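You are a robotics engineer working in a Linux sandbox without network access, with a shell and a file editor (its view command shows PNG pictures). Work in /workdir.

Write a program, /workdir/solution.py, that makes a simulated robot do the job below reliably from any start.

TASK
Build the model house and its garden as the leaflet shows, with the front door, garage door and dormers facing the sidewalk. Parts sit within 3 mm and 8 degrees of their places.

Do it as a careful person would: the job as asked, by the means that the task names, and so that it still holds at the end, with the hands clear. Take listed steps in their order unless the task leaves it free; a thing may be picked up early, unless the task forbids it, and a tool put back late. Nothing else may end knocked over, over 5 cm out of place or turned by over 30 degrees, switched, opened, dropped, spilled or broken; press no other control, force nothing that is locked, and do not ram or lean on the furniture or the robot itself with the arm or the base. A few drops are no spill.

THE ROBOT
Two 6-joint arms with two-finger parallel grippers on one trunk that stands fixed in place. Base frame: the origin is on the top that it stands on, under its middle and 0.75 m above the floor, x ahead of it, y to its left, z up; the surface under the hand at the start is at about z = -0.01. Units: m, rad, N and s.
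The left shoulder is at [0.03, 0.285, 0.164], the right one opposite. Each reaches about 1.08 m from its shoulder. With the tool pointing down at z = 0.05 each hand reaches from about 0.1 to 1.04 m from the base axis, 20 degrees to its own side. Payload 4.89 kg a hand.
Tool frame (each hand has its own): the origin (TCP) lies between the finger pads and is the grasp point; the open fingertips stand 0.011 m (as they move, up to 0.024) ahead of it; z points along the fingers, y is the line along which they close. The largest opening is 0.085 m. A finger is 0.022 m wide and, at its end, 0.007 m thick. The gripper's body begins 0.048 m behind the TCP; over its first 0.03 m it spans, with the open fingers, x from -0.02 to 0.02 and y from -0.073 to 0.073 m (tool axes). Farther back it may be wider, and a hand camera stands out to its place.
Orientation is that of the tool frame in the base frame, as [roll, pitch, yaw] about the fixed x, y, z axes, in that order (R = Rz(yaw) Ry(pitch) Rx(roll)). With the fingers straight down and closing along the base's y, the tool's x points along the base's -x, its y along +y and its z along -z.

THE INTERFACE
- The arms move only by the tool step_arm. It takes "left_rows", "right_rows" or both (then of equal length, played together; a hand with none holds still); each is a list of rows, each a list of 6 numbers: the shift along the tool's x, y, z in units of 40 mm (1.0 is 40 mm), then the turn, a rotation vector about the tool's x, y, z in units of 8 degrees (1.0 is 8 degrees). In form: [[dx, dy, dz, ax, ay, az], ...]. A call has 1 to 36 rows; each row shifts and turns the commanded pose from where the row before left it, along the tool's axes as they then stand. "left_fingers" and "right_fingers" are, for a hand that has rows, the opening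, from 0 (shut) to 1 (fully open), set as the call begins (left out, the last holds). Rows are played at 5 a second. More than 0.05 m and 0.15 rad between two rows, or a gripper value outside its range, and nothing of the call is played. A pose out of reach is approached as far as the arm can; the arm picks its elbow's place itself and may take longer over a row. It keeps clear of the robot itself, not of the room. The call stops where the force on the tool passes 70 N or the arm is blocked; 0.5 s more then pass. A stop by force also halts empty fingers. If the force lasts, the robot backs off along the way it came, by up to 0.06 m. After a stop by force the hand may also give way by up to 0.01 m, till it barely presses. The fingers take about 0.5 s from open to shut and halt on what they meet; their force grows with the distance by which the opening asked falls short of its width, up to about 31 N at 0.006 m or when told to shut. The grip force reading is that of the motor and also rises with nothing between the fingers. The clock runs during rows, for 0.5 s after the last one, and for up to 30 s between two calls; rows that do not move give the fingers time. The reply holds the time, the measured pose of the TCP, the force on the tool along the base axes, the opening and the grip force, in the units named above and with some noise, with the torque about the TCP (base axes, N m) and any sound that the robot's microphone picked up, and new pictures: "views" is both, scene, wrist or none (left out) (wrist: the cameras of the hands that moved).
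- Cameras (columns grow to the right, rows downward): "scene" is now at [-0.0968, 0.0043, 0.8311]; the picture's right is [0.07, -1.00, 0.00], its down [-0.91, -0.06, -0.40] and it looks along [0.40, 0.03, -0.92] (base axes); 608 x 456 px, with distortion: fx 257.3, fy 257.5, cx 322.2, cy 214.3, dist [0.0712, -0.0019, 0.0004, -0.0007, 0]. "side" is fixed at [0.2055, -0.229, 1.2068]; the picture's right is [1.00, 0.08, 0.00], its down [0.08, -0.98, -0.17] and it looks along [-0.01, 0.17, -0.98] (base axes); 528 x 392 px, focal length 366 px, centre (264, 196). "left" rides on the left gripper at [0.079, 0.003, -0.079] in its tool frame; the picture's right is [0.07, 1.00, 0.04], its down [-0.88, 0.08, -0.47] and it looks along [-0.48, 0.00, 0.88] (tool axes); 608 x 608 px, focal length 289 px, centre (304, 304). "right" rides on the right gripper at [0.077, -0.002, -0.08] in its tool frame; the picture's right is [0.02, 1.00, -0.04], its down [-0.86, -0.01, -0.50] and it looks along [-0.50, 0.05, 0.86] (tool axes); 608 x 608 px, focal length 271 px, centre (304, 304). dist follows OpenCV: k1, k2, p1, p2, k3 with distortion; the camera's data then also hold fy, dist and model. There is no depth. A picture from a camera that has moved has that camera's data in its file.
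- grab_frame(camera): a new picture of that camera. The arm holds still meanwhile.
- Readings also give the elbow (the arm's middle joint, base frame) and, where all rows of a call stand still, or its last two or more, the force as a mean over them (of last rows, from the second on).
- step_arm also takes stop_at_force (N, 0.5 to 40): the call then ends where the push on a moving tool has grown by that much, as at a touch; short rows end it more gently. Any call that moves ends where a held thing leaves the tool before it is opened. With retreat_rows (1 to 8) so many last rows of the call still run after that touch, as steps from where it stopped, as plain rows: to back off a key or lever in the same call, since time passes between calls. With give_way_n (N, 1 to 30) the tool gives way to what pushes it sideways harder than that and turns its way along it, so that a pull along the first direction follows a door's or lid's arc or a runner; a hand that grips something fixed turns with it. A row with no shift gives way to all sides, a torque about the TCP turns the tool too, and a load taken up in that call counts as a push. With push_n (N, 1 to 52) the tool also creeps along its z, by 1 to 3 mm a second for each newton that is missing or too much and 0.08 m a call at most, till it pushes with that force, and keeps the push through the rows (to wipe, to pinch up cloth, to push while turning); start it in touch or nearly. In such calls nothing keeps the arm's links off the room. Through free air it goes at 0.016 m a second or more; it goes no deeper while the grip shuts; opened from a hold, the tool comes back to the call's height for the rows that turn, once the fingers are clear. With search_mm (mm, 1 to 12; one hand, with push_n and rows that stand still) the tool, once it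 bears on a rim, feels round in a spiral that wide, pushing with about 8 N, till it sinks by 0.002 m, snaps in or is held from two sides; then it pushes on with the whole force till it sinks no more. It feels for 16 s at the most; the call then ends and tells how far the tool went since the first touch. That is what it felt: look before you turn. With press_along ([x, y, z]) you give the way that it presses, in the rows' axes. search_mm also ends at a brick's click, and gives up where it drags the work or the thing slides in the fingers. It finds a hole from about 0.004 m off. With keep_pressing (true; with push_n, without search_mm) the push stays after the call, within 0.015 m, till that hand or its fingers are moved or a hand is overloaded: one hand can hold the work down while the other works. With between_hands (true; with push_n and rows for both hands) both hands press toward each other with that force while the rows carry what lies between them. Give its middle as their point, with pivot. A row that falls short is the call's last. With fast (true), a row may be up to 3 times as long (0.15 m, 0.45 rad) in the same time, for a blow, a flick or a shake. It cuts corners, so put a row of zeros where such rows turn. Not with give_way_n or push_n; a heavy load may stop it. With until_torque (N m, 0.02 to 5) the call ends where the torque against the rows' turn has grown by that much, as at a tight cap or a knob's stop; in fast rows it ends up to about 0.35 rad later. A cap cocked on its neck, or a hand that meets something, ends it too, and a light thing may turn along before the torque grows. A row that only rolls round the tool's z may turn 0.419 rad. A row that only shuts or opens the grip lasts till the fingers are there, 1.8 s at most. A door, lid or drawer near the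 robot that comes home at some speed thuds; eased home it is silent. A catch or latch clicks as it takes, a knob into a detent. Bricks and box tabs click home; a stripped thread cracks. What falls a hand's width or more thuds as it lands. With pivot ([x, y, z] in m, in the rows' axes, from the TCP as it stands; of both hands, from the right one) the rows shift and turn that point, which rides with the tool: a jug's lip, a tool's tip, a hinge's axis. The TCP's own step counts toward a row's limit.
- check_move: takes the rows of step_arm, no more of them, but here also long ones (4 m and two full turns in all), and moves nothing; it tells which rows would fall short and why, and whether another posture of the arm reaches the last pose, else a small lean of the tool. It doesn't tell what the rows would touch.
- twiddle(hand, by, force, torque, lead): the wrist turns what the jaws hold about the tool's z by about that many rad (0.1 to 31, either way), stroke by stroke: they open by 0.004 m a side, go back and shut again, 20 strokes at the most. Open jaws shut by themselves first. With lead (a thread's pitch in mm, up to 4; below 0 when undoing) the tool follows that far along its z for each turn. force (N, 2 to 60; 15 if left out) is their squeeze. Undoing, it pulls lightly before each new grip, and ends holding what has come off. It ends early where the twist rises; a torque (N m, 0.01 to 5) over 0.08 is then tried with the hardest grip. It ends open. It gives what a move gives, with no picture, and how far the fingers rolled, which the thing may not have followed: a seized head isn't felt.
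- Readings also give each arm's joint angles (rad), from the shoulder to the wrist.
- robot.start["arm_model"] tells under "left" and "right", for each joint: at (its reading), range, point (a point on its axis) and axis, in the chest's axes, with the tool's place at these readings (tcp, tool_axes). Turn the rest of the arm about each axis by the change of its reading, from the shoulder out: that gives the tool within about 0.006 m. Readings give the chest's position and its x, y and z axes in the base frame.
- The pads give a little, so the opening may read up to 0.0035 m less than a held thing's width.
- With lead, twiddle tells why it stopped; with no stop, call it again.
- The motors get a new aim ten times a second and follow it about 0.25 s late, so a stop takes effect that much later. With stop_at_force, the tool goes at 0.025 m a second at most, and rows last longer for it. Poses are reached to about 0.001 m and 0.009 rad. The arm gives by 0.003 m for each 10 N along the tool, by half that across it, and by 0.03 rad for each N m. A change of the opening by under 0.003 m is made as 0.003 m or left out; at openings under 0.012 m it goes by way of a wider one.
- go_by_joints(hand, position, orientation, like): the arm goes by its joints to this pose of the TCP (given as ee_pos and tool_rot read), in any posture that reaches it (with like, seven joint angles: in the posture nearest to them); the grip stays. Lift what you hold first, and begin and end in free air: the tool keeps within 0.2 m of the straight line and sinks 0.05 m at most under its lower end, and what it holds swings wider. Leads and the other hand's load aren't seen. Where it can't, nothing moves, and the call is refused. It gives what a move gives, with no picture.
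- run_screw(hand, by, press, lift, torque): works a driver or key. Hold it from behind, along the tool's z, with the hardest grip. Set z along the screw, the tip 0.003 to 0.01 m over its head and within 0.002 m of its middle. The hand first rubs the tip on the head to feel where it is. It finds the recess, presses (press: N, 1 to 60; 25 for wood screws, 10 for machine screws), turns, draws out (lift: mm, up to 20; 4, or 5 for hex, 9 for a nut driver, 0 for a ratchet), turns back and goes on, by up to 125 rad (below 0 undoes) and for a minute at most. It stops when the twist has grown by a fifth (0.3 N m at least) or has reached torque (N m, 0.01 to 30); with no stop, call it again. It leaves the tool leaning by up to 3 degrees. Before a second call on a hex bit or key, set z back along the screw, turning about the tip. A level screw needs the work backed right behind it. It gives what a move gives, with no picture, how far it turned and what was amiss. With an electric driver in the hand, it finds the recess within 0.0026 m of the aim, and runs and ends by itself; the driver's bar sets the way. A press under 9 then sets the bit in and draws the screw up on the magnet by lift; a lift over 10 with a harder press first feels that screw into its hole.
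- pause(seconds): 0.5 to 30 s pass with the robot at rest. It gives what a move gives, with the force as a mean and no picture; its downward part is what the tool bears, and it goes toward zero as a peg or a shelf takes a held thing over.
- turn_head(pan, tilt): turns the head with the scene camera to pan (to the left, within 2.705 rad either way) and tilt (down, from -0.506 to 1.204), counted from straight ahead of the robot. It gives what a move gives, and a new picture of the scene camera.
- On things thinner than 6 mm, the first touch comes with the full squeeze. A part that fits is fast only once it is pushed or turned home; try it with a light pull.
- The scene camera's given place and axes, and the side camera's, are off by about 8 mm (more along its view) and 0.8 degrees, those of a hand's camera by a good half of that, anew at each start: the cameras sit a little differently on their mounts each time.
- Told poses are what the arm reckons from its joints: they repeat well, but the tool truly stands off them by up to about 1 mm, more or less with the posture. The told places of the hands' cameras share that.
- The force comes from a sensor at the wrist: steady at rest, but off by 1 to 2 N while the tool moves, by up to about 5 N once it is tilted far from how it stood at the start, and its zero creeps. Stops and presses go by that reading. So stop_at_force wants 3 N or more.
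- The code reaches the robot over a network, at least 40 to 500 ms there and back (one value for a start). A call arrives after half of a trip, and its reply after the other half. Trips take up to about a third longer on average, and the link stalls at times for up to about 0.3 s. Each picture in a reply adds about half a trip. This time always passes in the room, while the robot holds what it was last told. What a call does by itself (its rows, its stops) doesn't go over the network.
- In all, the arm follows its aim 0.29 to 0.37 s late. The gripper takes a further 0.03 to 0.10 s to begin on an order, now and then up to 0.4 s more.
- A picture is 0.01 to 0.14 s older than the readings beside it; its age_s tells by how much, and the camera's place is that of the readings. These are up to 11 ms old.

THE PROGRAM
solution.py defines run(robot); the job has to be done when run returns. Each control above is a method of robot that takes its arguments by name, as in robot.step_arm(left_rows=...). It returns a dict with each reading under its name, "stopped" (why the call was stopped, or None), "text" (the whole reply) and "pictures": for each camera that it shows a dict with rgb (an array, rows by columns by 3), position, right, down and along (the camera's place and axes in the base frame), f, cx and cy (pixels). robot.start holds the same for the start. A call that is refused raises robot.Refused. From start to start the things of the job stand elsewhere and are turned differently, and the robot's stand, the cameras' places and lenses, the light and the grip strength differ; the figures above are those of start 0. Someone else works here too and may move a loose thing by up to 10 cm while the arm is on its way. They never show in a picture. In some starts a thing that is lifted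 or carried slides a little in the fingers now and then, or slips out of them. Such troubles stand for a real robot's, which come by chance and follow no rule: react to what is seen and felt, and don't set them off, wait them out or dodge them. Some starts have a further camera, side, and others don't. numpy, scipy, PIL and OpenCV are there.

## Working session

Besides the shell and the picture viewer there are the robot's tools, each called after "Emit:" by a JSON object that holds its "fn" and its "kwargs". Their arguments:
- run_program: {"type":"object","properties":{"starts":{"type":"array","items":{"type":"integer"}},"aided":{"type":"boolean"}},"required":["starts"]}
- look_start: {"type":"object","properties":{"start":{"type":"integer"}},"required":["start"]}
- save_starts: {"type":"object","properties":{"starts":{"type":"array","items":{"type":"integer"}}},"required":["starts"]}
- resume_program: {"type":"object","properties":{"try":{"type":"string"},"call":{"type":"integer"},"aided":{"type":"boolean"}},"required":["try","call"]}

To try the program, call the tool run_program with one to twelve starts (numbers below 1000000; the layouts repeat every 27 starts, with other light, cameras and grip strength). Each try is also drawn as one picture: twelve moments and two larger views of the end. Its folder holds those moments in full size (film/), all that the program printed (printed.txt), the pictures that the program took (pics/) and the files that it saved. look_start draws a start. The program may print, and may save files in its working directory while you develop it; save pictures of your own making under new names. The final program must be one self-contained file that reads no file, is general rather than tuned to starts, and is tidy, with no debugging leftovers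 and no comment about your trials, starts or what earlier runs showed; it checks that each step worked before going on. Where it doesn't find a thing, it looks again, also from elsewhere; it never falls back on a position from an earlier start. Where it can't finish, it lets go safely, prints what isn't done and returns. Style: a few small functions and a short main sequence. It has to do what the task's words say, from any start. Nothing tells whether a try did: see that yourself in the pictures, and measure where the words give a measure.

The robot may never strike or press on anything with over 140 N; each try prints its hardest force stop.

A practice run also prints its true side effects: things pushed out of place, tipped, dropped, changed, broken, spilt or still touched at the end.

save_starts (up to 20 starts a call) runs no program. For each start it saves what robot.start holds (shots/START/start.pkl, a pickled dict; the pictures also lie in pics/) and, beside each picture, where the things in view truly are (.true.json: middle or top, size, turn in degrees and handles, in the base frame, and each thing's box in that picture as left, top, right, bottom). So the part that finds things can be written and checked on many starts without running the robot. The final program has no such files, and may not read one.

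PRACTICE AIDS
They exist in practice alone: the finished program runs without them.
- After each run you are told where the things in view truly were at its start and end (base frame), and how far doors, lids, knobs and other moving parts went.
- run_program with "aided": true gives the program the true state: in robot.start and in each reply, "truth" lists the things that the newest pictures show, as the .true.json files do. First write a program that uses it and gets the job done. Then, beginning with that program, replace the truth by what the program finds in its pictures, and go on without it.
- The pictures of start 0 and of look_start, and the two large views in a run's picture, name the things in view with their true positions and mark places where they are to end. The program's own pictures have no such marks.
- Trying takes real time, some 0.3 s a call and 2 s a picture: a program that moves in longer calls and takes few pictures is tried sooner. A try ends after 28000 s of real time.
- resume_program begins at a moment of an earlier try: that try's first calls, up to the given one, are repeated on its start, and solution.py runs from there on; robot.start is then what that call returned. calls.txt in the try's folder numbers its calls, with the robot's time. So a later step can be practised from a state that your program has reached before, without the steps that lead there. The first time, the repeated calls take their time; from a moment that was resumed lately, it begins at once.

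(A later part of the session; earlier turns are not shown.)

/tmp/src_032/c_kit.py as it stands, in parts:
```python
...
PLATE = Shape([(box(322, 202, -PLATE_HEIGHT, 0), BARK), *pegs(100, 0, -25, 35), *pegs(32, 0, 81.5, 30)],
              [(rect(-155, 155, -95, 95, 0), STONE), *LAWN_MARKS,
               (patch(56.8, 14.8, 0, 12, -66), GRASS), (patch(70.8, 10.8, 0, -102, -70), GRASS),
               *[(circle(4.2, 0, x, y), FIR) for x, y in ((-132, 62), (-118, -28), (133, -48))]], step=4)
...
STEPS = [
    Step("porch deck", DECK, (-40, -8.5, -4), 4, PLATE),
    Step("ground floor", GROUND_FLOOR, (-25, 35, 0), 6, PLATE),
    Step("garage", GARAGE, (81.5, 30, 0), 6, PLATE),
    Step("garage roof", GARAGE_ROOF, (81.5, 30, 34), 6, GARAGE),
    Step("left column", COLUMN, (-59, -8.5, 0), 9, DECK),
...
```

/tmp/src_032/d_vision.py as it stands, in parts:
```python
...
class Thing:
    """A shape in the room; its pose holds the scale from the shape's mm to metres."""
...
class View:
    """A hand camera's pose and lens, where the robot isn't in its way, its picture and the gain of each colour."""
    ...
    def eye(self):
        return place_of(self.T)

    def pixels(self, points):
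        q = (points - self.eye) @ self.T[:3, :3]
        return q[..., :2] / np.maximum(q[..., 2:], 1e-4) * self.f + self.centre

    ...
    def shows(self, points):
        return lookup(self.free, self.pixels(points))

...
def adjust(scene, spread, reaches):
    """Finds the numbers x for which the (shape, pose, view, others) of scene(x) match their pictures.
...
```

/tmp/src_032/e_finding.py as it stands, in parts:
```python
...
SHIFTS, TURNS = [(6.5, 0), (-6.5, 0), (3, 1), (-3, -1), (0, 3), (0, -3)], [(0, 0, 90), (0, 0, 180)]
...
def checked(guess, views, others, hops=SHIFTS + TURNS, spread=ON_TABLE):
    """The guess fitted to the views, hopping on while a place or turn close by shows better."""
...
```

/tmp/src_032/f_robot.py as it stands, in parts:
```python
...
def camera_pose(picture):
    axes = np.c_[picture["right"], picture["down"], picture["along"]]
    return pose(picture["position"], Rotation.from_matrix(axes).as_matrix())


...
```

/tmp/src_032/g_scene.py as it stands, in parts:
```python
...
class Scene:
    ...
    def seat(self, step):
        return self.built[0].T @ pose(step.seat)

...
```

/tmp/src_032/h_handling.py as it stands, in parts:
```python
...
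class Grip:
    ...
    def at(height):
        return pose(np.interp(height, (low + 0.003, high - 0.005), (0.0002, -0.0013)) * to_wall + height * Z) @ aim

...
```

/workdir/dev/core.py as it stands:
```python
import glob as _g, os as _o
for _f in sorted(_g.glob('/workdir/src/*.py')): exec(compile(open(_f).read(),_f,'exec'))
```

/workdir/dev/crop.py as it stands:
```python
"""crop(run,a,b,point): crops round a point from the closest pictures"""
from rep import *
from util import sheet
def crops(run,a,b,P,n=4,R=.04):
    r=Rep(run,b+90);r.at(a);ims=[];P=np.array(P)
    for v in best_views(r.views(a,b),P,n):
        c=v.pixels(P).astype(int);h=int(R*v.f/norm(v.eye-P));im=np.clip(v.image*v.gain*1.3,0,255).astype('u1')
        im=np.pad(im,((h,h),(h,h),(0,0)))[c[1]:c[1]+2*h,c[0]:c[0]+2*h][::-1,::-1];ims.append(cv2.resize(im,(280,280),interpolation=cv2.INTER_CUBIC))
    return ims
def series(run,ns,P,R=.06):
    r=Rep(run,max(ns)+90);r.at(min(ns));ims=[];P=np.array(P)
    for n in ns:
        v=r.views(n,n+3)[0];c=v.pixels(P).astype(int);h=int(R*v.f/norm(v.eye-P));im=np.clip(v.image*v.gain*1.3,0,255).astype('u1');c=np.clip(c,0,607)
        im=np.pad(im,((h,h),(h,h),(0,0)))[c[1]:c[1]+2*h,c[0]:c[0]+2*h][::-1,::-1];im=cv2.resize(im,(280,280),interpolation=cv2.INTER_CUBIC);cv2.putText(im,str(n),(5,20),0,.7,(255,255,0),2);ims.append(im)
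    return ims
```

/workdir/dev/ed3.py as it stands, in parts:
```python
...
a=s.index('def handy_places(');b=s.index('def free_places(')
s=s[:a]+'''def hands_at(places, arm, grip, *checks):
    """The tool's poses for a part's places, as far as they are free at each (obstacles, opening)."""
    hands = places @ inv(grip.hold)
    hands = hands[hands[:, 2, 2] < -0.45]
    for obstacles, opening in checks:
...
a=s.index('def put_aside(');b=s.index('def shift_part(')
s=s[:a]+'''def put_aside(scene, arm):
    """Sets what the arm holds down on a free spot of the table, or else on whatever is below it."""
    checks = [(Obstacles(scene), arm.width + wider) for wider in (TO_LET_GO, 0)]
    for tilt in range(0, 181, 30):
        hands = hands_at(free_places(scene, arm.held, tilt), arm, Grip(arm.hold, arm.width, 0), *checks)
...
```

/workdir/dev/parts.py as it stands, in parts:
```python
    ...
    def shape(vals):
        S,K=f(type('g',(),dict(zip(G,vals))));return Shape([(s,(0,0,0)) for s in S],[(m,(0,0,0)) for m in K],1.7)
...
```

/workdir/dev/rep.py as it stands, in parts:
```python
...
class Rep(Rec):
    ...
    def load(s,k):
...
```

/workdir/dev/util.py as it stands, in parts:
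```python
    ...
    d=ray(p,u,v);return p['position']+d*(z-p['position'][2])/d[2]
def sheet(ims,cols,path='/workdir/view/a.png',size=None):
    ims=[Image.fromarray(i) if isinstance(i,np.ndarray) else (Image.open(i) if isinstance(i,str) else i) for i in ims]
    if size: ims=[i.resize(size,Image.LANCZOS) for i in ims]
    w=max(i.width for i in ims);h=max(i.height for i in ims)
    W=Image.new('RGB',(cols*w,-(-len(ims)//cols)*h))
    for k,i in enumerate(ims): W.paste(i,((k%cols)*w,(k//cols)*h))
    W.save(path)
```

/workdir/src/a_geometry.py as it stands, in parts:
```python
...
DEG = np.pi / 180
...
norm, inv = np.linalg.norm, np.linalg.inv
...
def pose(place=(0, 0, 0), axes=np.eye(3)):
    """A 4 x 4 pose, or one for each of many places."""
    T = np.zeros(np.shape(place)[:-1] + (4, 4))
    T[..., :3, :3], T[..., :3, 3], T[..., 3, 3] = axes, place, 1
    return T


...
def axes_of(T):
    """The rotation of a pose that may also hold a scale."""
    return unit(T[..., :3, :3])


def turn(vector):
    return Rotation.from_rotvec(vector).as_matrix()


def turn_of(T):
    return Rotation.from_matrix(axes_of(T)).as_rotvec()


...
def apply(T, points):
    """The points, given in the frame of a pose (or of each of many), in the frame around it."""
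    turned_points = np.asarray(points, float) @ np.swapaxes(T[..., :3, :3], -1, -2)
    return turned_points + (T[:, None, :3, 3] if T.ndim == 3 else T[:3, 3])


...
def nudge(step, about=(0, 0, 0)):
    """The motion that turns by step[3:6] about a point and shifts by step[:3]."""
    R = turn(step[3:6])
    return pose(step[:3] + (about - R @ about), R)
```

Emit:
{"fn": "run_program", "kwargs": {"starts": [267,268,269,270,271,272,273,274]}}

```text
start 267: the program ran to its end; ended at 1397 s after 569 calls; force stops 0; side effects: none; picture: runs/032_start267/film.png
truly, at the start (base frame, m): brick ground floor middle [0.193, 0.207, 0.018], turned -87.0 degrees; upper floor middle [0.402, 0.319, 0.014], turned 126.0 degrees; main roof middle [0.616, 0.439, 0.013], turned 165.0 degrees; dormer middle [0.404, -0.495, 0.011], turned 15.0 degrees; dormer middle [0.536, -0.387, 0.011], turned 50.0 degrees; chimney middle [0.524, -0.266, 0.013], turned 18.0 degrees; brick garage middle [0.436, 0.177, 0.015], turned -141.0 degrees; garage roof middle [0.22, 0.462, 0.008], turned -58.0 degrees; porch deck middle [0.226, -0.252, 0.002], turned 169.0 degrees; porch roof middle [0.207, -0.348, 0.006], turned 130.0 degrees; porch column middle [0.278, -0.222, 0.015], turned -69.0 degrees; porch column middle [0.351, -0.341, 0.015], turned 127.0 degrees; round model tree middle [0.459, -0.382, 0.026], turned 79.0 degrees; round model tree middle [0.683, -0.252, 0.026], turned 0.0 degrees; model cypress middle [0.493, -0.481, 0.036], turned -125.0 degrees; model hedge middle [0.356, -0.444, 0.006], turned 93.0 degrees
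truly, at the end (base frame, m): brick ground floor middle [0.357, -0.009, 0.034], turned -95.0 degrees; upper floor middle [0.357, -0.009, 0.067], turned 85.0 degrees; main roof middle [0.357, -0.009, 0.096], turned -95.0 degrees; dormer middle [0.341, -0.039, 0.098], turned 85.0 degrees; dormer middle [0.347, 0.023, 0.098], turned 84.0 degrees; chimney middle [0.357, -0.067, 0.113], turned -5.0 degrees; brick garage middle [0.344, -0.106, 0.031], turned -95.0 degrees; garage roof middle [0.344, -0.106, 0.056], turned 85.0 degrees; porch deck middle [0.319, 0.008, 0.015], turned -95.0 degrees; porch roof middle [0.318, 0.009, 0.054], turned -95.0 degrees; porch column middle [0.32, 0.026, 0.031], turned -96.0 degrees; porch column middle [0.317, -0.009, 0.031], turned 175.0 degrees; round model tree middle [0.307, 0.082, 0.031], turned 106.0 degrees; round model tree middle [0.268, -0.147, 0.031], turned -15.0 degrees; model cypress middle [0.391, 0.087, 0.042], turned 160.0 degrees; model hedge middle [0.262, -0.034, 0.018], turned 85.0 degrees
Setback: the fence doesn't go in

start 268: the program ran to its end; ended at 1323 s after 492 calls; force stops 0; side effects: none; picture: runs/032_start268/film.png
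truly, at the start (base frame, m): brick ground floor middle [0.534, 0.313, 0.024], turned 9.0 degrees; upper floor middle [0.263, 0.238, 0.02], turned -72.0 degrees; main roof middle [0.155, 0.277, 0.019], turned 80.0 degrees; dormer middle [0.399, -0.257, 0.017], turned -64.0 degrees; dormer middle [0.351, -0.296, 0.017], turned 176.0 degrees; chimney middle [0.285, -0.271, 0.019], turned -82.0 degrees; brick garage middle [0.281, 0.382, 0.021], turned 123.0 degrees; garage roof middle [0.458, 0.447, 0.014], turned -35.0 degrees; porch deck middle [0.399, -0.459, 0.007], turned -136.0 degrees; porch roof middle [0.406, -0.565, 0.01], turned 102.0 degrees; porch column middle [0.617, -0.371, 0.021], turned -77.0 degrees; porch column middle [0.278, -0.363, 0.021], turned -108.0 degrees; round model tree middle [0.529, -0.531, 0.034], turned -79.0 degrees; round model tree middle [0.596, -0.281, 0.034], turned 64.0 degrees; model cypress middle [0.503, -0.109, 0.046], turned 66.0 degrees; model hedge middle [0.703, -0.305, 0.011], turned -37.0 degrees
truly, at the end (base frame, m): brick ground floor middle [0.366, -0.011, 0.044], turned -83.0 degrees; upper floor middle [0.366, -0.01, 0.082], turned -83.0 degrees; main roof middle [0.366, -0.01, 0.115], turned -83.0 degrees; dormer middle [0.346, 0.024, 0.117], turned 98.0 degrees; dormer middle [0.355, -0.048, 0.117], turned -83.0 degrees; chimney middle [0.381, -0.075, 0.135], turned -83.0 degrees; brick garage middle [0.374, -0.124, 0.04], turned -83.0 degrees; garage roof middle [0.374, -0.124, 0.069], turned -83.0 degrees; porch deck middle [0.318, 0.0, 0.022], turned -83.0 degrees; porch roof middle [0.318, 0.0, 0.067], turned -83.0 degrees; porch column middle [0.32, -0.02, 0.04], turned -83.0 degrees; porch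 column middle [0.316, 0.02, 0.04], turned 7.0 degrees; round model tree middle [0.298, -0.189, 0.04], turned -30.0 degrees; round model tree middle [0.286, 0.08, 0.04], turned 88.0 degrees; model cypress middle [0.381, 0.106, 0.052], turned 158.0 degrees; model hedge middle [0.263, -0.063, 0.025], turned 97.0 degrees

start 269: the program ran to its end; ended at 1178 s after 453 calls; force stops 0; side effects: none; picture: runs/032_start269/film.png
truly, at the start (base frame, m): brick ground floor middle [0.031, 0.243, 0.023], turned 139.0 degrees; upper floor middle [0.382, 0.247, 0.019], turned 71.0 degrees; main roof middle [0.272, 0.268, 0.018], turned 82.0 degrees; dormer middle [0.416, -0.331, 0.015], turned -67.0 degrees; dormer middle [0.2, -0.256, 0.015], turned -86.0 degrees; chimney middle [0.374, -0.112, 0.018], turned 29.0 degrees; brick garage middle [0.483, 0.256, 0.02], turned -21.0 degrees; garage roof middle [0.49, 0.404, 0.012], turned 129.0 degrees; porch deck middle [0.375, 0.0, 0.005], turned -86.0 degrees; porch roof middle [0.278, -0.524, 0.009], turned 170.0 degrees; porch column middle [0.09, -0.242, 0.02], turned -58.0 degrees; porch column middle [0.163, -0.268, 0.02], turned -117.0 degrees; round model tree middle [0.244, -0.405, 0.033], turned -170.0 degrees; round model tree middle [0.469, -0.4, 0.033], turned 8.0 degrees; model cypress middle [0.017, -0.196, 0.044], turned 108.0 degrees; model hedge middle [0.268, -0.281, 0.01], turned -92.0 degrees
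truly, at the end (base frame, m): brick ground floor middle [0.265, 0.004, 0.042], turned -95.0 degrees; upper floor middle [0.265, 0.004, 0.081], turned -96.0 degrees; main roof middle [0.264, 0.004, 0.114], turned -96.0 degrees; dormer middle [0.245, -0.031, 0.116], turned -95.0 degrees; dormer middle [0.252, 0.042, 0.116], turned 84.0 degrees; chimney middle [0.263, -0.063, 0.134], turned 84.0 degrees; brick garage middle [0.249, -0.109, 0.039], turned -95.0 degrees; garage roof middle [0.249, -0.109, 0.068], turned 85.0 degrees; porch deck middle [0.22, 0.025, 0.02], turned -95.0 degrees; porch roof middle [0.22, 0.025, 0.066], turned -96.0 degrees; porch column middle [0.222, 0.045, 0.039], turned -6.0 degrees; porch column middle [0.218, 0.005, 0.039], turned -95.0 degrees; round model tree middle [0.207, 0.11, 0.039], turned -135.0 degrees; round model tree middle [0.16, -0.156, 0.039], turned 68.0 degrees; model cypress middle [0.304, 0.116, 0.051], turned 112.0 degrees; model hedge middle [0.153, -0.025, 0.023], turned -95.0 degrees

start 270: the program ran to its end; ended at 1294 s after 484 calls; force stops 0; side effects: none; picture: runs/032_start270/film.png
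truly, at the start (base frame, m): brick ground floor middle [0.048, 0.241, 0.015], turned 140.0 degrees; upper floor middle [0.521, 0.295, 0.01], turned 49.0 degrees; main roof middle [0.247, 0.306, 0.009], turned 90.0 degrees; dormer middle [0.465, -0.126, 0.007], turned -26.0 degrees; dormer middle [0.222, -0.229, 0.007], turned -176.0 degrees; chimney middle [0.16, -0.129, 0.01], turned 148.0 degrees; brick garage middle [0.522, 0.446, 0.012], turned 66.0 degrees; garage roof middle [0.252, 0.517, 0.004], turned -107.0 degrees; porch deck middle [0.221, -0.288, -0.003], turned -108.0 degrees; porch roof middle [0.257, -0.441, 0.001], turned 174.0 degrees; porch column middle [0.35, -0.48, 0.012], turned -49.0 degrees; porch column middle [0.383, -0.402, 0.012], turned 7.0 degrees; round model tree middle [0.361, -0.2, 0.024], turned -34.0 degrees; round model tree middle [0.562, -0.245, 0.024], turned -119.0 degrees; model cypress middle [0.299, -0.181, 0.036], turned 148.0 degrees; model hedge middle [0.585, -0.332, 0.002], turned 39.0 degrees
truly, at the end (base frame, m): brick ground floor middle [0.347, 0.044, 0.034], turned -89.0 degrees; upper floor middle [0.347, 0.044, 0.072], turned -89.0 degrees; main roof middle [0.347, 0.044, 0.104], turned -89.0 degrees; dormer middle [0.331, 0.079, 0.107], turned -89.0 degrees; dormer middle [0.333, 0.007, 0.107], turned -89.0 degrees; chimney middle [0.355, -0.021, 0.124], turned -178.0 degrees; brick garage middle [0.345, -0.069, 0.031], turned -89.0 degrees; garage roof middle [0.345, -0.069, 0.059], turned 92.0 degrees; porch deck middle [0.301, 0.058, 0.012], turned -89.0 degrees; porch roof middle [0.301, 0.059, 0.057], turned -88.0 degrees; porch column middle [0.301, 0.038, 0.031], turned 1.0 degrees; porch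 column middle [0.3, 0.078, 0.031], turned 1.0 degrees; round model tree middle [0.279, 0.14, 0.031], turned -29.0 degrees; round model tree middle [0.264, -0.125, 0.031], turned -163.0 degrees; model cypress middle [0.374, 0.157, 0.042], turned -123.0 degrees; model hedge middle [0.242, 0.002, 0.015], turned 92.0 degrees
Setback: the garage roof has shifted too far in the fingers

start 271: the program ran to its end; ended at 1172 s after 450 calls; force stops 0; side effects: none; picture: runs/032_start271/film.png
truly, at the start (base frame, m): brick ground floor middle [0.162, 0.259, 0.021], turned -70.0 degrees; upper floor middle [0.3, 0.295, 0.017], turned -61.0 degrees; main roof middle [0.381, 0.336, 0.016], turned -64.0 degrees; dormer middle [0.389, -0.209, 0.014], turned 47.0 degrees; dormer middle [0.285, -0.28, 0.014], turned 134.0 degrees; chimney middle [0.354, -0.268, 0.016], turned 123.0 degrees; brick garage middle [0.3, 0.536, 0.018], turned 148.0 degrees; garage roof middle [0.263, 0.431, 0.011], turned -23.0 degrees; porch deck middle [0.434, -0.499, 0.005], turned 72.0 degrees; porch roof middle [0.632, -0.258, 0.008], turned 166.0 degrees; porch column middle [0.316, -0.213, 0.018], turned 116.0 degrees; porch column middle [0.381, -0.17, 0.018], turned -154.0 degrees; round model tree middle [0.442, -0.263, 0.03], turned 143.0 degrees; round model tree middle [0.504, -0.481, 0.03], turned 23.0 degrees; model cypress middle [0.571, -0.242, 0.041], turned 8.0 degrees; model hedge middle [0.244, -0.414, 0.009], turned 12.0 degrees
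truly, at the end (base frame, m): brick ground floor middle [0.353, 0.048, 0.039], turned -79.0 degrees; upper floor middle [0.353, 0.048, 0.074], turned -79.0 degrees; main roof middle [0.353, 0.048, 0.105], turned -79.0 degrees; dormer middle [0.333, 0.078, 0.107], turned 101.0 degrees; dormer middle [0.345, 0.012, 0.107], turned -78.0 degrees; chimney middle [0.37, -0.012, 0.123], turned 101.0 degrees; brick garage middle [0.369, -0.056, 0.036], turned -79.0 degrees; garage roof middle [0.369, -0.056, 0.062], turned -78.0 degrees; porch deck middle [0.308, 0.053, 0.018], turned -79.0 degrees; porch roof middle [0.308, 0.054, 0.06], turned -79.0 degrees; porch column middle [0.312, 0.035, 0.036], turned 102.0 degrees; porch column middle [0.304, 0.072, 0.036], turned -169.0 degrees; round model tree middle [0.274, 0.125, 0.036], turned 161.0 degrees; round model tree middle [0.303, -0.121, 0.036], turned 70.0 degrees; model cypress middle [0.359, 0.156, 0.046], turned 117.0 degrees; model hedge middle [0.263, -0.007, 0.021], turned 101.0 degrees

start 272: the program ran to its end; ended at 1308 s after 488 calls; force stops 0; side effects: none; picture: runs/032_start272/film.png
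truly, at the start (base frame, m): brick ground floor middle [0.291, 0.33, 0.016], turned -77.0 degrees; upper floor middle [0.123, 0.19, 0.012], turned 154.0 degrees; main roof middle [0.546, 0.45, 0.011], turned -175.0 degrees; dormer middle [0.325, -0.282, 0.009], turned 67.0 degrees; dormer middle [0.334, -0.173, 0.009], turned 58.0 degrees; chimney middle [0.401, -0.38, 0.012], turned -144.0 degrees; brick garage middle [0.411, 0.419, 0.013], turned -95.0 degrees; garage roof middle [0.325, -0.367, 0.007], turned 29.0 degrees; porch deck middle [0.654, -0.219, 0.0], turned 28.0 degrees; porch roof middle [0.455, 0.35, 0.004], turned 179.0 degrees; porch column middle [0.311, -0.205, 0.013], turned -39.0 degrees; porch column middle [0.579, -0.26, 0.013], turned 23.0 degrees; round model tree middle [0.422, -0.321, 0.024], turned -173.0 degrees; round model tree middle [0.641, -0.284, 0.024], turned 45.0 degrees; model cypress middle [0.47, 0.004, 0.034], turned -72.0 degrees; model hedge middle [0.154, -0.316, 0.004], turned 141.0 degrees
truly, at the end (base frame, m): brick ground floor middle [0.355, 0.053, 0.033], turned -84.0 degrees; upper floor middle [0.354, 0.053, 0.066], turned 96.0 degrees; main roof middle [0.354, 0.053, 0.095], turned -84.0 degrees; dormer middle [0.344, 0.021, 0.097], turned -84.0 degrees; dormer middle [0.338, 0.084, 0.097], turned 95.0 degrees; chimney middle [0.365, -0.003, 0.112], turned -84.0 degrees; brick garage middle [0.361, -0.046, 0.03], turned -84.0 degrees; garage roof middle [0.361, -0.046, 0.055], turned 96.0 degrees; porch deck middle [0.313, 0.063, 0.013], turned -84.0 degrees; porch roof middle [0.313, 0.063, 0.053], turned 96.0 degrees; porch column middle [0.312, 0.08, 0.03], turned -84.0 degrees; porch column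 middle [0.315, 0.045, 0.03], turned 6.0 degrees; round model tree middle [0.288, 0.133, 0.03], turned -144.0 degrees; round model tree middle [0.293, -0.101, 0.03], turned 74.0 degrees; model cypress middle [0.37, 0.154, 0.04], turned -130.0 degrees; model hedge middle [0.265, 0.009, 0.016], turned -84.0 degrees

start 273: the program ran to its end; ended at 1258 s after 451 calls; force stops 0; side effects: none; picture: runs/032_start273/film.png
truly, at the start (base frame, m): brick ground floor middle [0.258, 0.233, 0.014], turned -82.0 degrees; upper floor middle [0.409, 0.194, 0.01], turned 50.0 degrees; main roof middle [0.646, 0.217, 0.009], turned -57.0 degrees; dormer middle [0.183, -0.251, 0.007], turned -84.0 degrees; dormer middle [0.286, -0.346, 0.007], turned -105.0 degrees; chimney middle [0.492, -0.175, 0.009], turned -160.0 degrees; brick garage middle [0.533, 0.33, 0.011], turned -111.0 degrees; garage roof middle [0.439, 0.407, 0.004], turned 69.0 degrees; porch deck middle [0.094, -0.106, -0.002], turned -125.0 degrees; porch roof middle [0.414, -0.549, 0.001], turned -36.0 degrees; porch column middle [0.355, -0.34, 0.011], turned 24.0 degrees; porch column middle [0.321, -0.435, 0.011], turned 99.0 degrees; round model tree middle [0.156, -0.326, 0.022], turned -57.0 degrees; round model tree middle [0.092, -0.294, 0.022], turned -172.0 degrees; model cypress middle [0.165, -0.192, 0.033], turned 164.0 degrees; model hedge middle [0.594, -0.451, 0.002], turned 120.0 degrees
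truly, at the end (base frame, m): brick ground floor middle [0.369, -0.029, 0.031], turned -99.0 degrees; upper floor middle [0.369, -0.029, 0.066], turned -99.0 degrees; main roof middle [0.369, -0.028, 0.096], turned -99.0 degrees; dormer middle [0.361, 0.006, 0.097], turned -99.0 degrees; dormer middle [0.35, -0.058, 0.097], turned 80.0 degrees; chimney middle [0.365, -0.088, 0.113], turned 171.0 degrees; brick garage middle [0.349, -0.13, 0.028], turned -99.0 degrees; garage roof middle [0.349, -0.13, 0.054], turned 81.0 degrees; porch deck middle [0.33, -0.009, 0.011], turned -99.0 degrees; porch roof middle [0.329, -0.009, 0.052], turned 81.0 degrees; porch column middle [0.332, 0.009, 0.028], turned -9.0 degrees; porch column middle [0.327, -0.027, 0.028], turned 81.0 degrees; round model tree middle [0.323, 0.069, 0.028], turned 7.0 degrees; round model tree middle [0.267, -0.167, 0.028], turned -150.0 degrees; model cypress middle [0.411, 0.068, 0.039], turned 147.0 degrees; model hedge middle [0.268, -0.049, 0.014], turned -99.0 degrees

start 274: the program ran to its end; ended at 1502 s after 560 calls; force stops 0; side effects: none; picture: runs/032_start274/film.png
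truly, at the start (base frame, m): brick ground floor middle [0.266, 0.403, 0.022], turned 84.0 degrees; upper floor middle [0.527, 0.362, 0.019], turned 165.0 degrees; main roof middle [0.087, 0.274, 0.018], turned 14.0 degrees; dormer middle [0.223, -0.264, 0.016], turned 130.0 degrees; dormer middle [0.301, -0.186, 0.016], turned 19.0 degrees; chimney middle [0.319, -0.257, 0.018], turned -76.0 degrees; brick garage middle [0.318, -0.32, 0.02], turned -162.0 degrees; garage roof middle [0.056, -0.202, 0.013], turned 103.0 degrees; porch deck middle [0.118, -0.128, 0.006], turned -149.0 degrees; porch roof middle [0.16, -0.282, 0.01], turned -25.0 degrees; porch column middle [0.173, -0.055, 0.02], turned 67.0 degrees; porch column middle [0.593, -0.298, 0.02], turned -33.0 degrees; round model tree middle [0.385, 0.425, 0.031], turned -140.0 degrees; round model tree middle [0.461, -0.249, 0.031], turned -137.0 degrees; model cypress middle [0.467, -0.33, 0.042], turned -141.0 degrees; model hedge middle [0.581, 0.533, 0.01], turned 121.0 degrees
truly, at the end (base frame, m): brick ground floor middle [0.346, 0.097, 0.04], turned -96.0 degrees; upper floor middle [0.346, 0.097, 0.075], turned 85.0 degrees; main roof middle [0.346, 0.096, 0.106], turned -95.0 degrees; dormer middle [0.329, 0.065, 0.108], turned -96.0 degrees; dormer middle [0.335, 0.131, 0.108], turned -95.0 degrees; chimney middle [0.346, 0.035, 0.124], turned -5.0 degrees; brick garage middle [0.332, -0.006, 0.037], turned -95.0 degrees; garage roof middle [0.332, -0.006, 0.064], turned -95.0 degrees; porch deck middle [0.305, 0.116, 0.02], turned -96.0 degrees; porch roof middle [0.305, 0.116, 0.062], turned -95.0 degrees; porch column middle [0.306, 0.135, 0.037], turned 85.0 degrees; porch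 column middle [0.303, 0.098, 0.037], turned -5.0 degrees; round model tree middle [0.294, 0.194, 0.037], turned 174.0 degrees; round model tree middle [0.251, -0.049, 0.037], turned -100.0 degrees; model cypress middle [0.383, 0.199, 0.048], turned -36.0 degrees; model hedge middle [0.244, 0.071, 0.023], turned 85.0 degrees
Setback: a part slipped out of the fingers
Setback: a part slipped out of the fingers
```

```bash
cd /workdir/dev; cat > fin.py <<'EOF'
"""fin.py RUNNO 'start gx gy gz yaw topz' ...: registers the last pictures on the plate, measures fence, sheet -> view/a.png"""
import sys,glob,json
from core import *
ims=[]
for arg in sys.argv[2:]:
    s,gx,gy,gz,yaw,cz=map(float,arg.split());k=(cz-gz)/(108.5-22.85)/1000
    T=pose(np.array([gx,gy,gz])/1000,turn(yaw*DEG*Z)*k)@pose((25,-35,-22.85));best=None
    for f in sorted(glob.glob('/workdir/runs/%s_start%d/pics/*.png'%(sys.argv[1],s)),key=lambda f:int(f.split('/')[-1].split('_')[0]))[-6:]:
        c=json.load(open(f[:-4]+'.json'));im=cv2.imread(f)[...,::-1].copy();free=np.zeros(im.shape[:2],bool);free[3:370,3:-3]=1
        v=View(camera_pose(c),c['f'],np.array([c['cx'],c['cy']])-.5,free,im,np.float32(180/np.percentile(im[free],80,axis=0)))
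        if v.eye[2]<.2: continue
        built=[Thing(st.shape,T@pose(st.seat),step=st) for st in STEPS];F=built[13];P=Thing(PLATE,T);rest=[t for t in built if t is not F]+[P]
        if not v.shows(F.points).all(): continue
        x=adjust(lambda x:[(t.shape,t.T,replace(v,T=v.T@nudge(x)),[o for o in built if o is not t]) for t in rest],np.array([.005]*3+[.015]*3),(12,10,8,6,4,3,2))
        v=replace(v,T=v.T@nudge(x));G=checked(F,[v],rest,SHIFTS);sc=G.score*v.shows(P.points).mean()**.5
        if best is None or sc>best[0]: best=sc,v,G,F,P
    _,v,G,F,P=best;print(int(s),'fence score %.2f'%G.score,'off mm',((G.middle-F.middle)@axes_of(T)*1e3).round(1),'deg %.1f'%(turn_of(G.T@inv(F.T))[2]/DEG))
    p=v.pixels(np.vstack([P.points,apply(T,[(0,40,125)])]));lo,hi=np.clip(p.min(0),0,607),np.clip(p.max(0),0,607);x,y=((lo+hi)/2).astype(int);h=int((hi-lo).max()/2)+8
    im=np.pad(np.clip(v.image*v.gain*1.2,0,255).astype('u1'),((h,h),(h,h),(0,0)))[y:y+2*h,x:x+2*h][::-1,::-1];im=cv2.resize(im,(380,380),interpolation=cv2.INTER_CUBIC)
    cv2.putText(im,str(int(s)),(5,20),0,.7,(255,0,0),2);ims.append(im)
ims+=[0*ims[0]]*(-len(ims)%4)
cv2.imwrite('/workdir/view/a.png',np.vstack([np.hstack(ims[i:i+4]) for i in range(0,len(ims),4)])[...,::-1])
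EOF
python3 fin.py 032 '267 357 -9 34 -95 113' '268 366 -11 44 -83 135' '269 265 4 42 -95 134' '270 347 44 34 -89 124' '271 353 48 39 -79 123' '272 355 53 33 -84 112' '273 369 -29 31 -99 113' '274 346 97 40 -96 124'
cat > q42.py <<'EOF'
from crop import *
r=Rep('031_start261');r.at(480);sc=r.scene;P=apply(sc.seat(STEPS[13]),8*Z)
ns=[n for n in range(415,487) if r.C[r.num[n]][0]=='grab_frame']
print(ns[:8])
ims=series('031_start261',[ns[4],ns[5],ns[8],ns[-1]],P,.05)
cv2.imwrite('../view/b.png',cv2.resize(np.hstack(ims),None,fx=1.35,fy=1.35)[...,::-1])
EOF
python3 q42.py
```

```text
267 fence score 0.87 off mm [-0.5  0.2  0. ] deg 0.4
268 fence score 0.90 off mm [-0.4  0.3  0. ] deg -0.2
269 fence score 0.86 off mm [0.2 0.2 0. ] deg -0.3
270 fence score 0.91 off mm [ 0.  -0.2  0. ] deg -0.1
271 fence score 0.84 off mm [-0.5 -0.1  0. ] deg 0.2
272 fence score 0.89 off mm [0.  0.4 0. ] deg -0.2
273 fence score 0.82 off mm [ 0.3 -0.2  0. ] deg -0.3
274 fence score 0.89 off mm [-0.3  0.2  0. ] deg -0.4
[417, 420, 422, 425, 428, 431, 434, 437]
```

View /workdir/view/a.png

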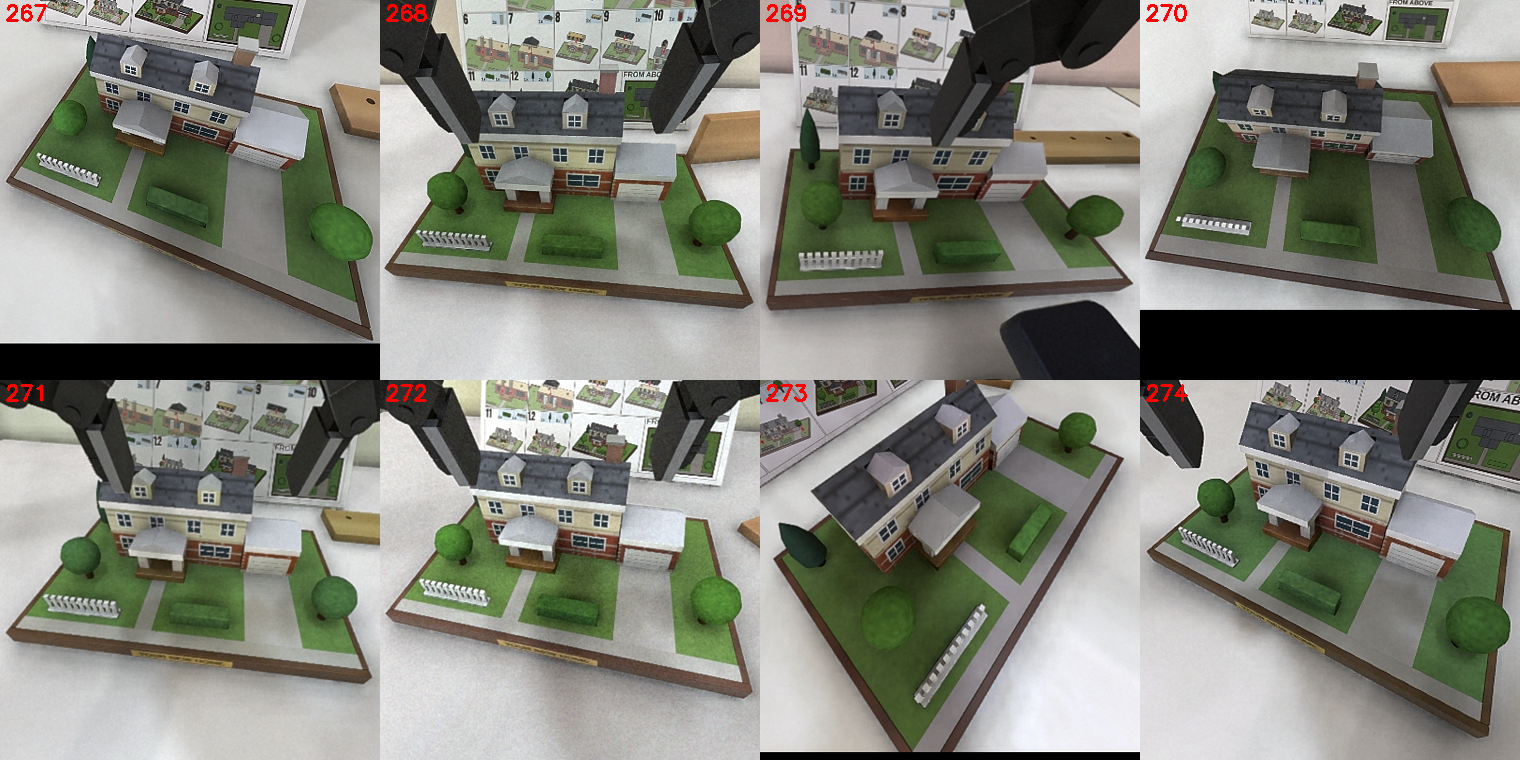

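View /workdir/view/b.png

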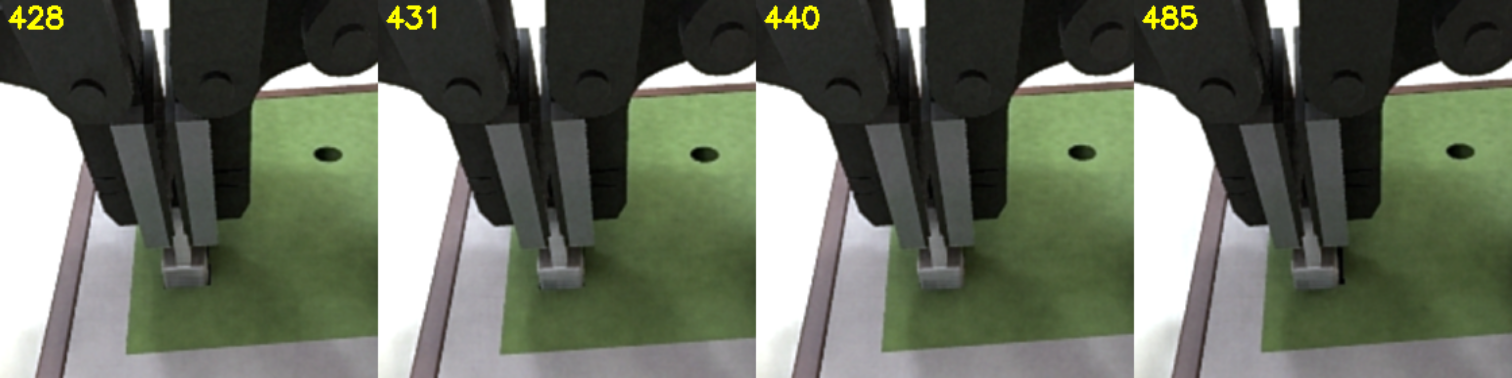

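```bash
cd /workdir; md5sum solution.py
```

```text
24063215659353ccc33a28d84789f9e0  solution.py
```

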